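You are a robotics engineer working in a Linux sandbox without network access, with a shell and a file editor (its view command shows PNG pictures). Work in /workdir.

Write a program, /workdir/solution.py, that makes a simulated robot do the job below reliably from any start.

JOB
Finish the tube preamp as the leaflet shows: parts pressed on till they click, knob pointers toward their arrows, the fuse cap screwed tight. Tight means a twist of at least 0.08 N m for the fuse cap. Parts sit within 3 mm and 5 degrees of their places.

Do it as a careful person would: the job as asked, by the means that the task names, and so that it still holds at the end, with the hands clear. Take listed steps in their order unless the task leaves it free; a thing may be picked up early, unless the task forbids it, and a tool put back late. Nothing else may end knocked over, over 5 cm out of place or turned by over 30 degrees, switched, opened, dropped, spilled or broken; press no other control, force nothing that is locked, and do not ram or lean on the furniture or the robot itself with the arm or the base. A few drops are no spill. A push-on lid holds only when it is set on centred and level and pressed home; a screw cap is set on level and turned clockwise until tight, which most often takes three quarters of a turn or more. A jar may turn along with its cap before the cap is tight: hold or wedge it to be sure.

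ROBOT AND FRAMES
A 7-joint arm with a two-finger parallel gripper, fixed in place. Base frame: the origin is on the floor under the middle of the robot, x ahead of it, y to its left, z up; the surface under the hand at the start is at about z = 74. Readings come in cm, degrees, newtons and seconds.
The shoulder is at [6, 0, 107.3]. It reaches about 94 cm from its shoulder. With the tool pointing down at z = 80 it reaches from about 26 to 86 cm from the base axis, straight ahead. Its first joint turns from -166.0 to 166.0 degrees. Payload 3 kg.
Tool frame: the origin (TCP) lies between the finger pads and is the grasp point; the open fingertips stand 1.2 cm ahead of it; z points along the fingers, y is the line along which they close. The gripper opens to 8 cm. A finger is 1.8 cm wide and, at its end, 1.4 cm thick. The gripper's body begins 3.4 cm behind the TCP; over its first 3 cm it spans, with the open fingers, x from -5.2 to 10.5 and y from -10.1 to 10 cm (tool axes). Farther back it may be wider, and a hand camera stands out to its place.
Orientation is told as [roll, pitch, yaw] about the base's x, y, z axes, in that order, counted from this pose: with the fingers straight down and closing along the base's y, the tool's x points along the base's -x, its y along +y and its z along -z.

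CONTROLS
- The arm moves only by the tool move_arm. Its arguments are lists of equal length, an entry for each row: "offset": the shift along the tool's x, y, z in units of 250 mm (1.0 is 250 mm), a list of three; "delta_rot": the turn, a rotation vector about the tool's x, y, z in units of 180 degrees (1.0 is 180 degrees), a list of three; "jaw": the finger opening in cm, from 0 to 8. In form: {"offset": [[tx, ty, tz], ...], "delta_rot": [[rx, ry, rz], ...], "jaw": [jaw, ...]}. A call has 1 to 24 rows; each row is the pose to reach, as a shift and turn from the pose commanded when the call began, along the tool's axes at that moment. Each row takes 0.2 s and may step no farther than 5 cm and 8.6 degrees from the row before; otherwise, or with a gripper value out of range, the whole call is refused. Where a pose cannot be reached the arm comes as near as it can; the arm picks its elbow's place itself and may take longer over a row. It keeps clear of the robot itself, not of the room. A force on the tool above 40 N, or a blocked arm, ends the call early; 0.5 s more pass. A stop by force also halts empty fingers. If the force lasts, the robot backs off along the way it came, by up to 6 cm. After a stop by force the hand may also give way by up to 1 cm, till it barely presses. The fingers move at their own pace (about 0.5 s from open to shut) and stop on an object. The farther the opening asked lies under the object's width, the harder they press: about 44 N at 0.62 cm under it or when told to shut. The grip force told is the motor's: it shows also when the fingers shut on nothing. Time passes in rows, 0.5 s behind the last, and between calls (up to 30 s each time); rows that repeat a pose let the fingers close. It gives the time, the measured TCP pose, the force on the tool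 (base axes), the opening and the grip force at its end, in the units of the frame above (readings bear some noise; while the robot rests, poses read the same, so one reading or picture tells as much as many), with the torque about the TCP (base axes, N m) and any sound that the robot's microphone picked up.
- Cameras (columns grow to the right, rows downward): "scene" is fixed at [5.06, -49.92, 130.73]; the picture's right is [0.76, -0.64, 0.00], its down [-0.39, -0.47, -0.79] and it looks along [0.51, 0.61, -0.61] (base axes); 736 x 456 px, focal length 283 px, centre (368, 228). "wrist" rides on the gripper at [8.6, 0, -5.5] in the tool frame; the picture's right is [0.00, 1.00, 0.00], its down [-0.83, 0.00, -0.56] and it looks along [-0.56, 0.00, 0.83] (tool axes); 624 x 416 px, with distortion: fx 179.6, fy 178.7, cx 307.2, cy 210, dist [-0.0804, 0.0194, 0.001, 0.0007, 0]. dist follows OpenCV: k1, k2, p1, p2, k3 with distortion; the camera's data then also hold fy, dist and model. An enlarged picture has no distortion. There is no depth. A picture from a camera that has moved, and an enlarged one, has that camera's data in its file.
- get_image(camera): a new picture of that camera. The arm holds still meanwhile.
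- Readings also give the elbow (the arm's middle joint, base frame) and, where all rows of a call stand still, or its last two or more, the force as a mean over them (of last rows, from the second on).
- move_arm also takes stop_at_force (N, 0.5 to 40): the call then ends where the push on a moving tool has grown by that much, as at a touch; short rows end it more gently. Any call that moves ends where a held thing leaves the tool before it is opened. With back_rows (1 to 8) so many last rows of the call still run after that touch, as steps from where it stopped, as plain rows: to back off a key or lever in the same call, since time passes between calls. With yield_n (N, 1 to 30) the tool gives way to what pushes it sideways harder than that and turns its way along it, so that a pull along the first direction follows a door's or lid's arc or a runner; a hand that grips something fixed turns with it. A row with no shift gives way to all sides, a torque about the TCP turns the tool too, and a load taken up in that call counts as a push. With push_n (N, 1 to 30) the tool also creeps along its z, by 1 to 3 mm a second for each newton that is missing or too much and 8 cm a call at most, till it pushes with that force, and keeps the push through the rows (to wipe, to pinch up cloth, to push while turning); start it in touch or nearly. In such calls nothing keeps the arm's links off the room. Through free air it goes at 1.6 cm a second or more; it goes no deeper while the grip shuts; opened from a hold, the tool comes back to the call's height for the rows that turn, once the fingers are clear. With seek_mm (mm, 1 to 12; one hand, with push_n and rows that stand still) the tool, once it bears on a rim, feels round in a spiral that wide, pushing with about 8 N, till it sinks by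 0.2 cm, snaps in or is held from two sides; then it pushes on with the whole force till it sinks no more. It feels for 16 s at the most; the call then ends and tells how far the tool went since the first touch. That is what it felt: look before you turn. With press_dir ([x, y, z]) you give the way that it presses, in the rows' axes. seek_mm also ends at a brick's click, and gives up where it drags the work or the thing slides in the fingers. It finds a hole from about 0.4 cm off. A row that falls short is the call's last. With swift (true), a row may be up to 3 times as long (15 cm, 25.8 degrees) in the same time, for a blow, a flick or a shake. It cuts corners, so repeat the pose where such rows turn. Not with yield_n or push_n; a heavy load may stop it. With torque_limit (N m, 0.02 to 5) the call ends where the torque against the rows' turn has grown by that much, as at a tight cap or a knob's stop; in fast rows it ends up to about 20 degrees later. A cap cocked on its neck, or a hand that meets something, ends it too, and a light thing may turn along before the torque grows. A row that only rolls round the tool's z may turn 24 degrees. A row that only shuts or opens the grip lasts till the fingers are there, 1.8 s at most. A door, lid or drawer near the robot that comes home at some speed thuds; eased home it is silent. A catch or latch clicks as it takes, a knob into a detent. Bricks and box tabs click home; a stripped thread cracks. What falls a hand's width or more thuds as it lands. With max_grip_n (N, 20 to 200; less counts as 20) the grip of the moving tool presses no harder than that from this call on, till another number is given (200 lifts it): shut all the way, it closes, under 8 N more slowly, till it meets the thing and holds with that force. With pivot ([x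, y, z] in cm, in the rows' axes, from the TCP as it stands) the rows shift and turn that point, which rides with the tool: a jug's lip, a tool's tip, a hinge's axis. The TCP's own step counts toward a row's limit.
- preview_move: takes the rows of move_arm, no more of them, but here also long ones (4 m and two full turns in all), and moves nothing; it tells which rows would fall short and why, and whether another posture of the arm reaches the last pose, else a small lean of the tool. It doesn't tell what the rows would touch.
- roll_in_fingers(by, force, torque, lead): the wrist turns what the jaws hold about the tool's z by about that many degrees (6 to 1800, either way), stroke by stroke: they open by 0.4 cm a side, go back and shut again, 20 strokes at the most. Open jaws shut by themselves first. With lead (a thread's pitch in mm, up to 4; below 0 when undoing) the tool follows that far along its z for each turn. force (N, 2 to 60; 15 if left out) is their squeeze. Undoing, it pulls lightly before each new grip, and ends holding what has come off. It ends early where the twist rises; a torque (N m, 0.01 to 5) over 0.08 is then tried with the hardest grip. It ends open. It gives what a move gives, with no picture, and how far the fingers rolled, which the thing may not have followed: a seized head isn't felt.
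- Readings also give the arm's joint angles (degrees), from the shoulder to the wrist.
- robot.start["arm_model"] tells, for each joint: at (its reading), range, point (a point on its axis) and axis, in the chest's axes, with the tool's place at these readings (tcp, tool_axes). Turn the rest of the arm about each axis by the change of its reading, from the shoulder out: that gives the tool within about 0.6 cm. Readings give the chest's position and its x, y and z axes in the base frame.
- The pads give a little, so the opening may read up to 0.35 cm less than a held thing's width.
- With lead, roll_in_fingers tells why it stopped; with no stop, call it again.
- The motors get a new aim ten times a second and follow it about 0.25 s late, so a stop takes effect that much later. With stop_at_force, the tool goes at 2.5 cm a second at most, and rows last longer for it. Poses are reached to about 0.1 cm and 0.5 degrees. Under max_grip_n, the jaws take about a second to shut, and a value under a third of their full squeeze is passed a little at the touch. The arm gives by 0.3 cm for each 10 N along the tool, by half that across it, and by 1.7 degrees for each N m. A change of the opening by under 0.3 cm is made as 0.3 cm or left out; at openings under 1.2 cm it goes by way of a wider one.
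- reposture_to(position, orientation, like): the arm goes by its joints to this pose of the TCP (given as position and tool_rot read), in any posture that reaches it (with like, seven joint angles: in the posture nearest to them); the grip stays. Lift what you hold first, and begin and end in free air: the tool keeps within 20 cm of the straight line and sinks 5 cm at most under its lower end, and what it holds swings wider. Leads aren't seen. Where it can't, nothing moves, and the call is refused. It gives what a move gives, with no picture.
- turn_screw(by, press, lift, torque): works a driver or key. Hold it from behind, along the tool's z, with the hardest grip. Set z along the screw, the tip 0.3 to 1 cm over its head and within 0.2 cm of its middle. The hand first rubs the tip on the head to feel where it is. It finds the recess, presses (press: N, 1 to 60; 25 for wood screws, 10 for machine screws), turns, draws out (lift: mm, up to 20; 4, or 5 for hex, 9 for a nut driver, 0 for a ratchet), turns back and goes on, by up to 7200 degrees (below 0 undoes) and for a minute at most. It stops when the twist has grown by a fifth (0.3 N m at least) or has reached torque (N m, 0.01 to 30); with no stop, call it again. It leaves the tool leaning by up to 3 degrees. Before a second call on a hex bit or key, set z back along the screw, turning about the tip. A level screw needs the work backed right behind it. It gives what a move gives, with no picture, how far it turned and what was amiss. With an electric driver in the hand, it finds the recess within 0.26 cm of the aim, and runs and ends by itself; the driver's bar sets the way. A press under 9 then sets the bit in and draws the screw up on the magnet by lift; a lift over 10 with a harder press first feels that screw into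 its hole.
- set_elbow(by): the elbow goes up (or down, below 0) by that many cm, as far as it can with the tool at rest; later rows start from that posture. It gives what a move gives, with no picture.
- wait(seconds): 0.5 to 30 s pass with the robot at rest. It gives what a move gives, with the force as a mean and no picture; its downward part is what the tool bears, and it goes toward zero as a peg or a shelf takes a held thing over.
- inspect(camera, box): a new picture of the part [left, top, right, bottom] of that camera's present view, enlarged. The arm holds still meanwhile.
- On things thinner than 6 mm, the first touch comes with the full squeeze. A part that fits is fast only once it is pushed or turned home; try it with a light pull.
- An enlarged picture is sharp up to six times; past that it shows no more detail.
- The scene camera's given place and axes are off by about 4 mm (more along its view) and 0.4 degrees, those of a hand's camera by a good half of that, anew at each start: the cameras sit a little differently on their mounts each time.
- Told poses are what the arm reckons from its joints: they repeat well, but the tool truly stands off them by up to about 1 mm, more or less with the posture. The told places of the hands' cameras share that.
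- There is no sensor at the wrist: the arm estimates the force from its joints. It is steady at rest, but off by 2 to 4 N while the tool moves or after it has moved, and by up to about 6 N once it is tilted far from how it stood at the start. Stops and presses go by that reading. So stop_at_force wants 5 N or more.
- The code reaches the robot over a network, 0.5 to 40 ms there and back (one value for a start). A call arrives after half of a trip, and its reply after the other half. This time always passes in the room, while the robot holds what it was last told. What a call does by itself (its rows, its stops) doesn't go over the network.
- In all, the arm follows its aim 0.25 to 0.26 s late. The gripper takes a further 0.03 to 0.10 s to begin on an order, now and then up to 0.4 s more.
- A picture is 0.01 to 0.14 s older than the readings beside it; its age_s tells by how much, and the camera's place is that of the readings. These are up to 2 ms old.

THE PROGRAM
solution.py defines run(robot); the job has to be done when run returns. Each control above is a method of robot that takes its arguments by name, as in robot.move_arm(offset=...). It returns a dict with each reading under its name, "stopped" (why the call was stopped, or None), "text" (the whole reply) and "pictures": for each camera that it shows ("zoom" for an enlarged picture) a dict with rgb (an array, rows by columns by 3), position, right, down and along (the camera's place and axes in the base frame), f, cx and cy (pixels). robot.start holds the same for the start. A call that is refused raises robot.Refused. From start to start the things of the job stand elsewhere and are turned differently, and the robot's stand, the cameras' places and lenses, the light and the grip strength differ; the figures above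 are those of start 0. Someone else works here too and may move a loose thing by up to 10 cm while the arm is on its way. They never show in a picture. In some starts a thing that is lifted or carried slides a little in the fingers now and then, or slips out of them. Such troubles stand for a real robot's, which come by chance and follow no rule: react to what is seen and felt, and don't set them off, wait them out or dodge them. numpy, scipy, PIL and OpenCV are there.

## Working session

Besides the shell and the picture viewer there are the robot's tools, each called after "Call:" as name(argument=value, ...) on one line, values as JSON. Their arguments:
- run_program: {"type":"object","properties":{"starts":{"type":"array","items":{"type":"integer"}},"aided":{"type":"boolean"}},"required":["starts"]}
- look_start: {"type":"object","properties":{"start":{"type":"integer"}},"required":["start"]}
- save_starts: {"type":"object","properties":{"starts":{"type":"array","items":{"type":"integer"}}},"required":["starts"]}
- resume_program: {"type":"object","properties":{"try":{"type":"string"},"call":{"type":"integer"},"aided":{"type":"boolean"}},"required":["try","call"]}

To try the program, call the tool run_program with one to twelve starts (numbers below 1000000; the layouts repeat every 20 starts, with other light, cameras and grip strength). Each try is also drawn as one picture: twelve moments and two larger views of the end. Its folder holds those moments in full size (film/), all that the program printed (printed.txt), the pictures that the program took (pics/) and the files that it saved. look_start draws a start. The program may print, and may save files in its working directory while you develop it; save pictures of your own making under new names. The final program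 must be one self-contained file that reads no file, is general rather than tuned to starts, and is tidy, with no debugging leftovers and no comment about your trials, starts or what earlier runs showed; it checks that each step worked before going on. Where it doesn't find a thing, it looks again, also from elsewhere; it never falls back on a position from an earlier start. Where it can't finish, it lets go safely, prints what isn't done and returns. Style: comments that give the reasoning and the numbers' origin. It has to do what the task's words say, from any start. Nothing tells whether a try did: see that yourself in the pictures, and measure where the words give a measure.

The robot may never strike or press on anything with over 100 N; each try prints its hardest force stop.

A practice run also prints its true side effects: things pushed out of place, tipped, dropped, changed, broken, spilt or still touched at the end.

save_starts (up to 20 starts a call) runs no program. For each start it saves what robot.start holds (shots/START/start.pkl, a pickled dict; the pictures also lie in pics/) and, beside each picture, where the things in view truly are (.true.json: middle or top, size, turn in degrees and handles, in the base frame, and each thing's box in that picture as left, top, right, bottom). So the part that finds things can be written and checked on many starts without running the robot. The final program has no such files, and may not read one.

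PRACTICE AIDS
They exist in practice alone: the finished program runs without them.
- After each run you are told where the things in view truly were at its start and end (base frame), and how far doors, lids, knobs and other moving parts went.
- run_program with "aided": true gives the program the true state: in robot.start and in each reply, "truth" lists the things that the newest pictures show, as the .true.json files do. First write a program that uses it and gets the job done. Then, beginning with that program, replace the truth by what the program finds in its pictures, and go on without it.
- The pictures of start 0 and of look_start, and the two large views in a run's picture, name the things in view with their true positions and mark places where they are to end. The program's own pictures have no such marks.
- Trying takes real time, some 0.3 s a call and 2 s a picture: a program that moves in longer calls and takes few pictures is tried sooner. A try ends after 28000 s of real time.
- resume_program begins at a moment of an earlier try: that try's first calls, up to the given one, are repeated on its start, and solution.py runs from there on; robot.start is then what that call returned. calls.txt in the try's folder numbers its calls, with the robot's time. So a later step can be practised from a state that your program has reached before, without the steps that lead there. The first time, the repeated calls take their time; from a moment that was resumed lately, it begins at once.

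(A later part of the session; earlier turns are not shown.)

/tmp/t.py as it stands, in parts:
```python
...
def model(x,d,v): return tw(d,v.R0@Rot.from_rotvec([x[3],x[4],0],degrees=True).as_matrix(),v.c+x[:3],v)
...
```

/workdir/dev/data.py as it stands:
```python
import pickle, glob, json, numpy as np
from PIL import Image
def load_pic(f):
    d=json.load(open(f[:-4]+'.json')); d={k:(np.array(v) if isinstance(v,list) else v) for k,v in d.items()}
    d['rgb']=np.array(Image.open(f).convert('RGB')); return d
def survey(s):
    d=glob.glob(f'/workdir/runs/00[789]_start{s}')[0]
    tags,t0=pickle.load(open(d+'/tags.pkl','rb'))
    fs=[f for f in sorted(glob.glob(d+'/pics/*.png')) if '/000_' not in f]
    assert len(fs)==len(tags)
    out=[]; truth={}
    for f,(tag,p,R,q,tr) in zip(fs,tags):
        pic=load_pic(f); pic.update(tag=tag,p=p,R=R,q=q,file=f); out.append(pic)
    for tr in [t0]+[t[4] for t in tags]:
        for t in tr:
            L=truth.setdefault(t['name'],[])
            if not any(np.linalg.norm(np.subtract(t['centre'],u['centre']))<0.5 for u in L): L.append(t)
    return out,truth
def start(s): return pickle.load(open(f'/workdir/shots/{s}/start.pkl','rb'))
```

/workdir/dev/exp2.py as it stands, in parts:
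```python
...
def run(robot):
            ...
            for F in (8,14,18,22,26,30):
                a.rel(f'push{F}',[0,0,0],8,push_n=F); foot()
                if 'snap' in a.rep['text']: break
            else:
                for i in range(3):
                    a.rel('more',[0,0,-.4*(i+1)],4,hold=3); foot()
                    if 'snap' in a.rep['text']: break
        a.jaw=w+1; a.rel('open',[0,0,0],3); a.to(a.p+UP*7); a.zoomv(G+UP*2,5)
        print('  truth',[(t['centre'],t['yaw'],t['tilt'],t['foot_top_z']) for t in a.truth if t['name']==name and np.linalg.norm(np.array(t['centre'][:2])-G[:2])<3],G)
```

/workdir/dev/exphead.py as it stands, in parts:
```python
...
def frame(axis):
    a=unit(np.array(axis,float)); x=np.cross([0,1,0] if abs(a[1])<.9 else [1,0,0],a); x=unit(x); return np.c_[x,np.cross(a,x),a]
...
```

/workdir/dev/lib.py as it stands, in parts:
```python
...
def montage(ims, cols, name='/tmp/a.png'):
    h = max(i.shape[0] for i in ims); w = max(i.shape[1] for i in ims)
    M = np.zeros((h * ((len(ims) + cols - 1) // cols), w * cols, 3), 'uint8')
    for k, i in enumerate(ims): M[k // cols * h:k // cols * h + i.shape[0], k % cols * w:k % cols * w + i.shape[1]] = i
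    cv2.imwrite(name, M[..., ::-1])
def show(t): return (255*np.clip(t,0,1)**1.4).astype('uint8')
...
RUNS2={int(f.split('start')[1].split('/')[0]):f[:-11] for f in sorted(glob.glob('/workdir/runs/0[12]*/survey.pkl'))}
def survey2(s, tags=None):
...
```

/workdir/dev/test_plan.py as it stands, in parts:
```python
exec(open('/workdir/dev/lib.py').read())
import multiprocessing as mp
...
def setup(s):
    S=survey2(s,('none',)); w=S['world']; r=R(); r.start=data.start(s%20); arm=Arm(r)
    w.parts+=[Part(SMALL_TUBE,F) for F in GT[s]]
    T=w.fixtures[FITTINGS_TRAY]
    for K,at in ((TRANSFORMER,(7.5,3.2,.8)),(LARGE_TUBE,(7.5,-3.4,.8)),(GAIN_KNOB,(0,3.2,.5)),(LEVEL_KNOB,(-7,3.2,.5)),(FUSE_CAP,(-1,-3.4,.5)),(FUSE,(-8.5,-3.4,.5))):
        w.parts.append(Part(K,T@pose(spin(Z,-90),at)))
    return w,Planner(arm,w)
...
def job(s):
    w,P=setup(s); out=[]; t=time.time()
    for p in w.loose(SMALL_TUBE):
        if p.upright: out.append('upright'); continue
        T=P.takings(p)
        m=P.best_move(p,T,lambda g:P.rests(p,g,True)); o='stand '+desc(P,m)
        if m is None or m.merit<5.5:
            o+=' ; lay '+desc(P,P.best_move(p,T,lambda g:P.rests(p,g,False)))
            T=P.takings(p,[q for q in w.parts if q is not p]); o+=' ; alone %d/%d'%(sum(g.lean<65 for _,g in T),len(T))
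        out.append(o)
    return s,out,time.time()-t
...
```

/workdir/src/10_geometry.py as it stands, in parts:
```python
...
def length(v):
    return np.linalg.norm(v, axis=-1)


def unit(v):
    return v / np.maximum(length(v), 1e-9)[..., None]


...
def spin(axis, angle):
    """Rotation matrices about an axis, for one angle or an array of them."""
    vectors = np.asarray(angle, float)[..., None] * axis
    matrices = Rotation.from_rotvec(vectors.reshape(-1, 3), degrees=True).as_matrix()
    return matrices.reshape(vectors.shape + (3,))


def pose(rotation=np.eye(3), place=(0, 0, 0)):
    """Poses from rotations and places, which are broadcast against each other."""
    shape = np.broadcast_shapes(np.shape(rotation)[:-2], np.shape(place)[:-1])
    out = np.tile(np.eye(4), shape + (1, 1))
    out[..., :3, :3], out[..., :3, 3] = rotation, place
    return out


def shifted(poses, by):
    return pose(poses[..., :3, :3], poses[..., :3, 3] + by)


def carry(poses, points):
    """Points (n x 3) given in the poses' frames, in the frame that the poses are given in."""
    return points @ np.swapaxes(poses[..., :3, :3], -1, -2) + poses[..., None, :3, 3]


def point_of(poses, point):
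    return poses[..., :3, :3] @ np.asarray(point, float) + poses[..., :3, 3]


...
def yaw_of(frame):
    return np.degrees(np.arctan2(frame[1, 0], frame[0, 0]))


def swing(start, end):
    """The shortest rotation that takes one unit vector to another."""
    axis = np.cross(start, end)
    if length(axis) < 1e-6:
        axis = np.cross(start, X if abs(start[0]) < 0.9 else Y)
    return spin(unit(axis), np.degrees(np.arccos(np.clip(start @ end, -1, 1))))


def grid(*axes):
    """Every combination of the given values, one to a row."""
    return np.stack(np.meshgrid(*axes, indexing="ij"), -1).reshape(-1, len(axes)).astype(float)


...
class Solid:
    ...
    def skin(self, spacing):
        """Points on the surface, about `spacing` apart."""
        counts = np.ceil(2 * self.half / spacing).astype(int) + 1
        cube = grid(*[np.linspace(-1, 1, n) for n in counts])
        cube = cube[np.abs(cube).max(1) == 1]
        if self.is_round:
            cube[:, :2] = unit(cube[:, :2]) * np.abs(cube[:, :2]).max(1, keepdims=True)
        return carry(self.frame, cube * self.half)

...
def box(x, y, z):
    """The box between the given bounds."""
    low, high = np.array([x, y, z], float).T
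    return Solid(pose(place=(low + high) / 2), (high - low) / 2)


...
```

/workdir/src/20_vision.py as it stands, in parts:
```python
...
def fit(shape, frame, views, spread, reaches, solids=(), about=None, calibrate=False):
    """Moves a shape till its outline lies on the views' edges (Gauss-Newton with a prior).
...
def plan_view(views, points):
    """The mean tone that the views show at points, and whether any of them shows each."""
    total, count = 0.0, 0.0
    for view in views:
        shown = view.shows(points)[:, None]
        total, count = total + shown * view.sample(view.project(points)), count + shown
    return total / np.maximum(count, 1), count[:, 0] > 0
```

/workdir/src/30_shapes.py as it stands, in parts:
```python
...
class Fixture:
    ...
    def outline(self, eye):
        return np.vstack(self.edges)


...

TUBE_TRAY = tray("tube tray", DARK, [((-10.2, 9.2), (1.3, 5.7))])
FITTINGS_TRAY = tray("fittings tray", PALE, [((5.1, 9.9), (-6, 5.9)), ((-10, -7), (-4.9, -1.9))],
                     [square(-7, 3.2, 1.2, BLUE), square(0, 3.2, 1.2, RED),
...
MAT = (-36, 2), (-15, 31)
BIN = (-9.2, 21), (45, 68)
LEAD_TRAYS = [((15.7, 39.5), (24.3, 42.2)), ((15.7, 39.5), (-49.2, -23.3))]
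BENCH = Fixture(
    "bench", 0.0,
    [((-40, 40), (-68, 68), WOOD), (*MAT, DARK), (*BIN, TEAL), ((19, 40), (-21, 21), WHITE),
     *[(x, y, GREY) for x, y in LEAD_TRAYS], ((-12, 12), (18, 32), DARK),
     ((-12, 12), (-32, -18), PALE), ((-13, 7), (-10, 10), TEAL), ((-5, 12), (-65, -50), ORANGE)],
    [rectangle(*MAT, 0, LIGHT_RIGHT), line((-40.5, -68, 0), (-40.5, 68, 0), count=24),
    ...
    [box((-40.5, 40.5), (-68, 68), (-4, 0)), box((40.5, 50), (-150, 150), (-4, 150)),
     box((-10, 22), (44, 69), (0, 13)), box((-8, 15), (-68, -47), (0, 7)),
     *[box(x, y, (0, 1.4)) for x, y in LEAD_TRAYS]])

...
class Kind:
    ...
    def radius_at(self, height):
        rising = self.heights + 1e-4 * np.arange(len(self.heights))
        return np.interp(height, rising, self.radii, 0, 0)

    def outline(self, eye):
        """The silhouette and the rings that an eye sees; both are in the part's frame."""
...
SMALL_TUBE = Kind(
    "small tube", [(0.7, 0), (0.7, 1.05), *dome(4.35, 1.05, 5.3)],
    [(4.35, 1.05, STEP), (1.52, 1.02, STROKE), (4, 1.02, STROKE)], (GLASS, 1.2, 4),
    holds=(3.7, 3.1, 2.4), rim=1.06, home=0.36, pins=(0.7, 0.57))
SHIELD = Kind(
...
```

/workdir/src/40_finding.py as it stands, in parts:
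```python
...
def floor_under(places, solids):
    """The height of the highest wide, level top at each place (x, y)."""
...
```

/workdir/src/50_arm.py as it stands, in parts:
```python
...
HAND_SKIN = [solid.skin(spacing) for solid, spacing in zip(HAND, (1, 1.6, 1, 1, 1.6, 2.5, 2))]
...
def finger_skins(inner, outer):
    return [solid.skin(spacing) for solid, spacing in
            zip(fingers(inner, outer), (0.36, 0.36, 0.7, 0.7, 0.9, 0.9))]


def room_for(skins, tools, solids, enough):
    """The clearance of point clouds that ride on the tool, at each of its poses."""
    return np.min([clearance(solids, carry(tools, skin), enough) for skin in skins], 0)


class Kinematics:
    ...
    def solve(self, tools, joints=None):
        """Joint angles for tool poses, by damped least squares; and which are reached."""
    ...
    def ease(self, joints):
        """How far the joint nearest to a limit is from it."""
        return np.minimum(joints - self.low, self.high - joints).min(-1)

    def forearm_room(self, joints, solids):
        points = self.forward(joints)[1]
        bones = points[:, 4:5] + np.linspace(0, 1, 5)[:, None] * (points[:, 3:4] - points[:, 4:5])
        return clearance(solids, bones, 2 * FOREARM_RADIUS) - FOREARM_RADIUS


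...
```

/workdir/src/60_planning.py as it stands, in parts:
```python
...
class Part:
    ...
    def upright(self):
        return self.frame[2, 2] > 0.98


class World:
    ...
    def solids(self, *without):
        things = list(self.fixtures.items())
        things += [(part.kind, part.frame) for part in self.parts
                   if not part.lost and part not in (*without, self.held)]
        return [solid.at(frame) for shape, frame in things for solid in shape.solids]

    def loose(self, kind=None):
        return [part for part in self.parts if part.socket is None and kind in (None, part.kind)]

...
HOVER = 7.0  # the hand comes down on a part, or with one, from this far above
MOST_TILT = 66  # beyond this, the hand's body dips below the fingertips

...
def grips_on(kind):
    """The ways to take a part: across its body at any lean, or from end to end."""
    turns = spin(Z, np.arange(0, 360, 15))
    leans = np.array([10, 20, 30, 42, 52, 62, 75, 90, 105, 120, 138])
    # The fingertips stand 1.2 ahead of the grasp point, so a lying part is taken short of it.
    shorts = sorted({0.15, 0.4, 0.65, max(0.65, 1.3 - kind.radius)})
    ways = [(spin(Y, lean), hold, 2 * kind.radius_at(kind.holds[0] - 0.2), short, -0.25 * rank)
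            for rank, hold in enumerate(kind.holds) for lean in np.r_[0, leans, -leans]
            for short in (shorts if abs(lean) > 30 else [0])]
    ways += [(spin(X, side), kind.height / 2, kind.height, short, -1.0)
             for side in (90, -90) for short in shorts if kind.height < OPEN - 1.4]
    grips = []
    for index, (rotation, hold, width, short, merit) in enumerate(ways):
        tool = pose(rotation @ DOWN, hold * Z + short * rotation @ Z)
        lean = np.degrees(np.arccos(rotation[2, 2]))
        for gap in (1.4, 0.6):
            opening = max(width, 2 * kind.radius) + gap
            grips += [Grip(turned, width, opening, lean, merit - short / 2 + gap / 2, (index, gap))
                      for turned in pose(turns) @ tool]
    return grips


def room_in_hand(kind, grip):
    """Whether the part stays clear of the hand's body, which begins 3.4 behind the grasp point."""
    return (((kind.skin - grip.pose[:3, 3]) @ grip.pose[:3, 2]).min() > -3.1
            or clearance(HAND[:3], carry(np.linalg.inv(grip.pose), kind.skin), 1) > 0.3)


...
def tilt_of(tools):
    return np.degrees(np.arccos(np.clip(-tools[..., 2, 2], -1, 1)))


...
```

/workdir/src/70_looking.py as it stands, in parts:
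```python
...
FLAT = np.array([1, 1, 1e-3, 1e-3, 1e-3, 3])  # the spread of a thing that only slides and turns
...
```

```bash
cd /workdir; cat > /tmp/t8.py <<'E'
exec(open('/workdir/dev/test_plan.py').read().split("if __name__")[0])
for s,k in ((1,0),(1,1),(1,2),(31,0),(31,1),(31,2)):
    w,P=setup(s); p=w.loose(SMALL_TUBE)[k]; sol=w.solids(p); print(s,k,p.middle,p.frame[:3,2],length((p.middle-P.model.shoulder)[:2]))
    G=[g for g in grips_on(p.kind) if abs(g.lean-62)<1 and g.family[1]==.6 and room_in_hand(p.kind,g)]; T=p.frame@[g.pose for g in G]
    i=np.flatnonzero(tilt_of(T)<55); T=T[i]
    f=room_for(finger_skins(G[0].width,G[0].opening),T,sol,1); h=room_for(HAND_SKIN,T,sol,2); q,ok=P.model.solve(T); e=P.model.ease(q); fa=P.model.forearm_room(q,sol)
    print(len(G),len(T),'f',np.sort(f)[-3:],(f>.1).sum(),'h',(h>.5).sum(),'ik',ok.sum(),(ok&(e>1)).sum(),'fa',(fa>0).sum())
E
python3 /tmp/t8.py
```

```text
1 0 [12.59 56.07 75.  ] [ 0.46 -0.89  0.  ] 56.457967149649335
432 126 f [-0.03 -0.03 -0.03] 0 h 18 ik 81 36 fa 126
1 1 [14.24 78.88 74.99] [0.75 0.66 0.01] 79.31309144145311
432 126 f [-0.04 -0.03 -0.03] 0 h 0 ik 0 0 fa 126
1 2 [36.31 81.59 74.96] [-0.69  0.73 -0.02] 87.04544731089628
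432 126 f [-0.56 -0.54 -0.54] 0 h 9 ik 0 0 fa 126
31 0 [77.45 21.54 76.03] [ 0.02  0.97 -0.24] 74.63369394128172
432 90 f [-0.5  -0.44 -0.44] 0 h 0 ik 27 18 fa 90
31 1 [85.38 33.8  75.78] [-0.94  0.25 -0.23] 86.28180706727693
432 90 f [-0.23 -0.14 -0.14] 0 h 0 ik 54 54 fa 54
31 2 [72.85 18.9  75.52] [-0.38 -0.87 -0.32] 69.47485697442721
432 72 f [0.08 0.29 0.29] 2 h 0 ik 72 72 fa 72
```

```bash
cd /workdir; cat > /tmp/t9.py <<'E'
exec(open('/workdir/dev/lib.py').read())
seen={}
for s in RUNS2:
    S=survey2(s,('over','scan','fittings')); T=[t for t in S['truth'] if t['name']=='tube tray']
    if not T: continue
    B=pose(spin(Z,T[0]['yaw']+90),(*T[0]['centre'][:2],74))@pose(place=(0,-25,0)); w=S['world']
    for t in S['truth']:
        if t['name'] not in seen and 'tube' not in t['name'] and 'knob' not in t['name']: seen[t['name']]=1; print(t['name'],point_of(np.linalg.inv(B),t['centre']),t.get('size'),t.get('foot_top_z'))
    V=sum(S['views'].values(),[]); B0=w.fixtures[BENCH]; sol=w.solids()[1:]
    B1,sh=fit(BENCH,B0,V,FLAT,(.7,.5,.35,.25,.15,.1),sol)
    f=lambda F:np.r_[(np.linalg.inv(B)@F)[:2,3],yaw_of(np.linalg.inv(B)@F)]
    print(s,f(B0),f(B1),round(sh,2),f(w.fixtures[TUBE_TRAY]@pose(place=(0,-25,0))))
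    if s==25:
        V=S['views']['scan']; g=grid(np.arange(35,-40,-.08),np.arange(60,0,-.08),[.4]); t,_=plan_view(V[:4],carry(B,g)); im=show(t.reshape(-1,750,3)).copy()
        for r in BENCH.outline(0): cv2.circle(im,(int((60-r[1])/.08),int((35-r[0])/.08)),2,(255,0,0),-1)
        for x in range(0,35,5): cv2.putText(im,str(x),(0,int((35-x)/.08)),0,.4,(255,255,0))
        montage([im[:600]],1)
E
python3 /tmp/t9.py
```

```text
preamp chassis [-7.71 -1.09  4.9 ] [27.0, 16.5, 9.8] [74.0, 83.8]
plug-in transformer [  7.5  -21.81   3.9 ] [3.4, 3.4, 6.3] [74.8, 81.1]
fuse cap [ -0.92 -28.39   2.1 ] [2.3, 2.3, 3.2] [74.5, 77.7]
fuse [ -8.41 -28.39   2.1 ] [0.6, 0.6, 3.2] [74.5, 77.7]
fittings tray [  0.07 -24.99   0.9 ] [15.0, 25.0, 1.9] [74.0, 75.9]
green plug [ 19.73 -25.98   1.1 ] [1.1, 1.1, 5.1] [74.5, 75.6]
yellow plug [19.66 26.98  1.1 ] [1.1, 1.1, 5.1] [74.5, 75.6]
teal t-shirt [ 3.32 55.19  4.8 ] None None
preamp leaflet [28.43  1.1  13.3 ] [42.0, 19.3, 26.5] [74.0, 100.5]
red plug [19.73 34.97  1.1 ] [1.1, 1.1, 5.1] [74.5, 75.6]
t-shirt basket [ 5.52 55.97  4.2 ] [30.0, 23.0, 8.5] [74.0, 82.5]
yellow patch lead [29.49 29.03  0.8 ] None None
1 [-0.11 -0.31 -0.48] [-0.18 -0.11 -0.35] 0.53 [0.   0.05 0.15]
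green patch lead [ 29.4 -28.    0.8] None None
wide lead tray [ 27.  -36.    0.4] [25.0, 23.0, 0.9] [74.0, 74.9]
narrow lead tray [27.  33.   0.4] [17.0, 23.0, 0.9] [74.0, 74.9]
25 [-0.21 -0.24 -0.61] [-0.08 -0.11 -0.41] 0.67 [0.04 0.12 0.26]
27 [-0.03 -0.29 -0.31] [ 0.07 -0.03  0.07] 0.67 [-0.02  0.03  0.08]
28 [-0.13 -0.03 -0.3 ] [-0.04 -0.02 -0.35] 0.65 [-0.    0.18  0.03]
red patch lead [29.4 37.   0.8] None None
20 [-0.41 -0.11 -0.45] [ 0.04  0.01 -0.05] 0.77 [ 0.02  0.09 -0.05]
orange polishing cloth [  2.1 -56.4   1.7] None None
blue plug [ 19.7 -34.    1.1] [1.1, 1.1, 5.1] [74.5, 75.6]
22 [0.05 0.19 0.09] [ 0.01  0.02 -0.01] 0.69 [-0.09  0.   -0.19]
23 [-0.36  0.03  0.07] [0.06 0.05 0.51] 0.69 [0.11 0.08 0.2 ]
24 [-0.18 -0.09 -0.36] [ 0.01 -0.03 -0.32] 0.68 [0.13 0.15 0.14]
26 [ 0.54  0.16 -0.16] [-0.03  0.08 -0.  ] 0.69 [-0.22  0.16 -0.09]
29 [-0.18  0.12  0.27] [0.08 0.1  0.38] 0.77 [ 0.15  0.06 -0.06]
30 [ 0.12 -0.29 -0.25] [ 0.19 -0.2   0.02] 0.74 [ 0.2  -0.11 -0.18]
31 [ 0.09  0.05 -0.34] [-0.01 -0.08 -0.03] 0.68 [0.22 0.08 0.2 ]
32 [-0.12  0.46  0.31] [-0.1   0.15  0.09] 0.8 [-0.15  0.26 -0.07]
33 [ 0.1  -0.2  -0.82] [-0.5  -0.06 -0.54] 0.61 [-0.29  0.1  -0.24]
purple plug [ 19.7 -42.    1.1] [1.1, 1.1, 5.1] [74.5, 75.6]
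35 [-0.   -0.01 -0.3 ] [ 0.08  0.02 -0.03] 0.68 [ 0.02  0.09 -0.24]
36 [ 0.2   0.05 -0.44] [-0.17  0.07 -0.03] 0.65 [-0.19  0.18  0.1 ]
37 [-0.07  0.19  0.12] [0.04 0.13 0.36] 0.68 [-0.09  0.1  -0.18]
38 [-0.06 -0.09 -0.4 ] [-0.03  0.08  0.02] 0.67 [-0.2   0.21 -0.49]
```

View /tmp/a.png

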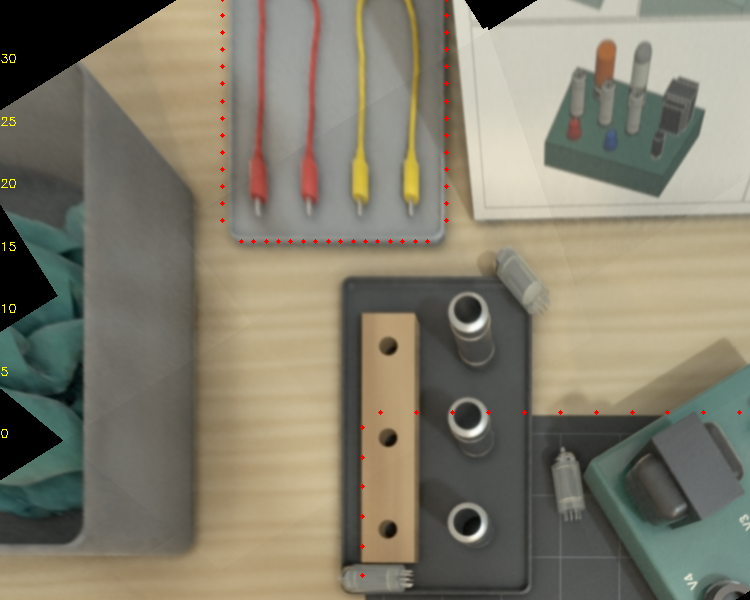

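```bash
cd /workdir; python3 - <<'E'
p='src/30_shapes.py'; s=open(p).read()
s=s.replace("BIN = (-9.2, 21), (45, 68)","BIN = (-9.7, 20.7), (44.3, 67.7)").replace("LEAD_TRAYS = [((15.7, 39.5), (24.3, 42.2)), ((15.7, 39.5), (-49.2, -23.3))]","LEAD_TRAYS = [((15.5, 38.5), (24.5, 41.5)), ((15.5, 38.5), (-48.5, -23.5))]")
s=s.replace('''     box((-10, 22), (44, 69), (0, 13)), box((-8, 15), (-68, -47), (0, 7)),
     *[box(x, y, (0, 1.4)) for x, y in LEAD_TRAYS]])''','''     box(*BIN, (0, 9.5)), box((-8, 15), (-68, -47), (0, 7)),
     *[box(x, y, (0, 0.9)) for x, y in LEAD_TRAYS],
     *[box((17, 38), (y[0] + 1.8, y[1] - 1.8), (0, 1.6)) for _, y in LEAD_TRAYS]])''')
s=s.replace("holds=(3.7, 3.1, 2.4)","holds=(3.7, 4.1, 3.1, 2.4)")
open(p,'w').write(s)
p='src/60_planning.py'; s=open(p).read()
s=s.replace("leans = np.array([10, 20, 30, 42, 52, 62, 75, 90, 105, 120, 138])","leans = np.array([10, 20, 30, 42, 52, 62, 70, 80, 90, 105, 120, 138])")
s=s.replace("sorted({0.15, 0.4, 0.65, max(0.65, 1.3 - kind.radius)})","sorted({0.15, 0.4, 0.6, 0.8, max(0.8, 1.3 - kind.radius)})")
s=s.replace("MOST_TILT = 66  # beyond this, the hand's body dips below the fingertips","MOST_TILT = 76  # beyond this, the wrist dips too far below the fingertips")
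s=s.replace("2 * kind.radius_at(kind.holds[0] - 0.2)","2 * kind.radius_at(min(kind.holds) - 0.2)")
open(p,'w').write(s)
p='src/40_finding.py'; s=open(p).read()
s+='''

def at_rest(kind, frame, solids):
    """A fitted pose, tidied by what is known of a part that rests on something.

    One that is nearly upright is upright. One that lies gets a level y axis, so that grips
    counted from it close level. None is sunk into the floor, which is where fits err most.
    """
    middle, axis = point_of(frame, kind.middle), frame[:3, 2]
    if axis[2] > 0.99:
        rotation = swing(axis, Z) @ frame[:3, :3]
    else:
        level = unit(np.cross(Z + 1e-6 * X, axis))
        rotation = np.c_[np.cross(level, axis), level, axis]
    frame = pose(rotation, middle - rotation @ kind.middle)
    skin = carry(frame, kind.skin)
    sunk = (floor_under(skin[:, :2], solids) - skin[:, 2]).max()
    return shifted(frame, Z * sunk) if 0 < sunk < 0.3 else frame
'''
open(p,'w').write(s)
p='src/10_geometry.py'; s=open(p).read()
s=s.replace("counts = np.ceil(2 * self.half / spacing).astype(int) + 1","counts = 2 * np.ceil(self.half / spacing).astype(int) + 1")
open(p,'w').write(s)
E
sed -i 's/w.parts+=\[Part(SMALL_TUBE,F) for F in GT\[s\]\]/w.fixtures[BENCH]=w.fixtures[TUBE_TRAY]@pose(place=(0,-25,0)); w.parts+=[Part(SMALL_TUBE,at_rest(SMALL_TUBE,F,w.solids())) for F in GT[s]]/; s/g.lean<65/g.lean<75/' dev/test_plan.py
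OMP_NUM_THREADS=1 python3 dev/test_plan.py
```

```text
1 11s 
   stand S70 tilt20 gap1.4 f0.78 h1.7 m6.3
   stand - ; lay E90 tilt15 gap1.4 f0.80 h1.8 m6.7 ; alone 0/12
   stand - ; lay - ; alone 0/0
25 4s 
   stand - ; lay - ; alone 0/0
   stand - ; lay - ; alone 0/0
   stand - ; lay - ; alone 0/0
27 6s 
   upright
   stand - ; lay S105 tilt0 gap1.4 f1.00 h1.6 m6.2 ; alone 4/48
   stand - ; lay E90 tilt30 gap1.4 f0.83 h0.7 m5.4 ; alone 0/2
28 6s 
   stand - ; lay - ; alone 0/0
   stand - ; lay E90 tilt15 gap1.4 f0.83 h1.8 m6.7 ; alone 0/12
   stand - ; lay E90 tilt15 gap1.4 f0.71 h1.2 m5.6 ; alone 0/12
20 8s 
   stand - ; lay S105 tilt18 gap1.4 f0.74 h1.5 m7.3 ; alone 0/109
   stand - ; lay - ; alone 0/0
   stand - ; lay S105 tilt6 gap1.4 f0.93 h0.7 m5.5 ; alone 36/144
22 7s 
   stand - ; lay E90 tilt15 gap1.4 f1.00 h1.3 m6.4 ; alone 0/11
   stand S52 tilt15 gap1.4 f0.69 h0.8 m6.1
   stand - ; lay - ; alone 0/0
23 2s 
   stand - ; lay - ; alone 16/18
   upright
   stand - ; lay - ; alone 0/0
24 7s 
   stand - ; lay E90 tilt30 gap1.4 f0.73 h1.3 m6.4 ; alone 0/12
   stand - ; lay E90 tilt15 gap1.4 f0.55 h1.4 m5.3 ; alone 0/10
   stand - ; lay E90 tilt0 gap1.4 f0.76 h1.1 m5.9 ; alone 0/8
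26 5s 
   stand - ; lay - ; alone 0/0
   stand - ; lay - ; alone 0/30
   stand - ; lay E90 tilt1 gap1.4 f1.00 h1.4 m6.6 ; alone 0/86
29 4s 
   stand - ; lay - ; alone 0/0
   stand - ; lay E90 tilt15 gap1.4 f0.81 h1.6 m6.4 ; alone 0/6
   stand - ; lay - ; alone 0/0
30 13s 
   stand - ; lay S90 tilt15 gap1.4 f0.74 h2.0 m6.9 ; alone 0/34
   stand - ; lay - ; alone 0/0
   stand - ; lay S105 tilt15 gap1.4 f0.84 h2.0 m7.6 ; alone 58/236
31 3s 
   stand - ; lay - ; alone 4/63
   stand - ; lay - ; alone 0/0
   stand - ; lay - ; alone 0/5
32 4s 
   stand - ; lay S120 tilt21 gap1.4 f0.69 h1.1 m6.1 ; alone 0/46
   stand - ; lay - ; alone 0/4
   stand - ; lay - ; alone 0/2
33 5s 
   stand - ; lay - ; alone 0/0
   stand - ; lay S105 tilt12 gap1.4 f0.52 h0.7 m5.9 ; alone 0/28
   stand - ; lay - ; alone 0/0
35 3s 
   stand - ; lay - ; alone 0/0
   stand - ; lay - ; alone 0/10
   stand - ; lay - ; alone 0/0
36 8s 
   stand - ; lay - ; alone 0/0
   stand - ; lay - ; alone 0/0
   stand - ; lay S70 tilt12 gap1.4 f0.93 h1.2 m7.2 ; alone 18/101
37 8s 
   stand - ; lay - ; alone 0/4
   stand - ; lay E90 tilt0 gap1.4 f0.84 h2.0 m7.0 ; alone 14/98
   stand - ; lay - ; alone 0/12
38 3s 
   stand - ; lay - ; alone 0/0
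   stand - ; lay - ; alone 0/1
   stand - ; lay - ; alone 0/0
```

```bash
cd /workdir && ls -la src dev
```

```text
dev:
total 148
drwxr-xr-x 2 agent agent  4096 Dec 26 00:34 .
drwxr-xr-x 8 agent agent  4096 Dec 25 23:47 ..
-rw-r--r-- 1 agent agent  1885 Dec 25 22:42 base.py
-rw-r--r-- 1 agent agent   248 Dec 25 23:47 build.py
-rw-r--r-- 1 agent agent   927 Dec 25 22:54 data.py
-rw-r--r-- 1 agent agent  6016 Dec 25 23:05 exp1.py
-rw-r--r-- 1 agent agent  6402 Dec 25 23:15 exp2.py
-rw-r--r-- 1 agent agent 14707 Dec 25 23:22 exphead.py
-rw-r--r-- 1 agent agent 16488 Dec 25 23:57 fixtures.pkl
-rw-r--r-- 1 agent agent  8870 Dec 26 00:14 gt2.pkl
-rw-r--r-- 1 agent agent  1347 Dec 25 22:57 joint.py
-rw-r--r-- 1 agent agent  3260 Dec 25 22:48 kin.py
-rw-r--r-- 1 agent agent  2640 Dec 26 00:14 lib.py
-rw-r--r-- 1 agent agent   518 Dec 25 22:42 mont.py
-rw-r--r-- 1 agent agent  2162 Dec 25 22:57 mounts.pkl
-rw-r--r-- 1 agent agent  2586 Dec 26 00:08 run_survey.py
-rw-r--r-- 1 agent agent  1692 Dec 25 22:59 sor0.py
-rw-r--r-- 1 agent agent  4142 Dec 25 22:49 survey.py
-rw-r--r-- 1 agent agent  1396 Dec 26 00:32 test_pin.py
-rw-r--r-- 1 agent agent  1701 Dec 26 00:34 test_plan.py
-rw-r--r-- 1 agent agent   772 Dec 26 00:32 test_scan.py
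-rw-r--r-- 1 agent agent  6842 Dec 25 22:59 tubes.pkl
-rw-r--r-- 1 agent agent  4781 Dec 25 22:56 vis0.py

src:
total 92
drwxr-xr-x 2 agent agent  4096 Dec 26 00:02 .
drwxr-xr-x 8 agent agent  4096 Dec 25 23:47 ..
-rw-r--r-- 1 agent agent  5978 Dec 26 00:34 10_geometry.py
-rw-r--r-- 1 agent agent  9766 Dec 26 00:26 20_vision.py
-rw-r--r-- 1 agent agent 10929 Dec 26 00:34 30_shapes.py
-rw-r--r-- 1 agent agent 12309 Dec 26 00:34 40_finding.py
-rw-r--r-- 1 agent agent 10207 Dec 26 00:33 50_arm.py
-rw-r--r-- 1 agent agent 12441 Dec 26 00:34 60_planning.py
-rw-r--r-- 1 agent agent  4248 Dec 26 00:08 70_looking.py
```

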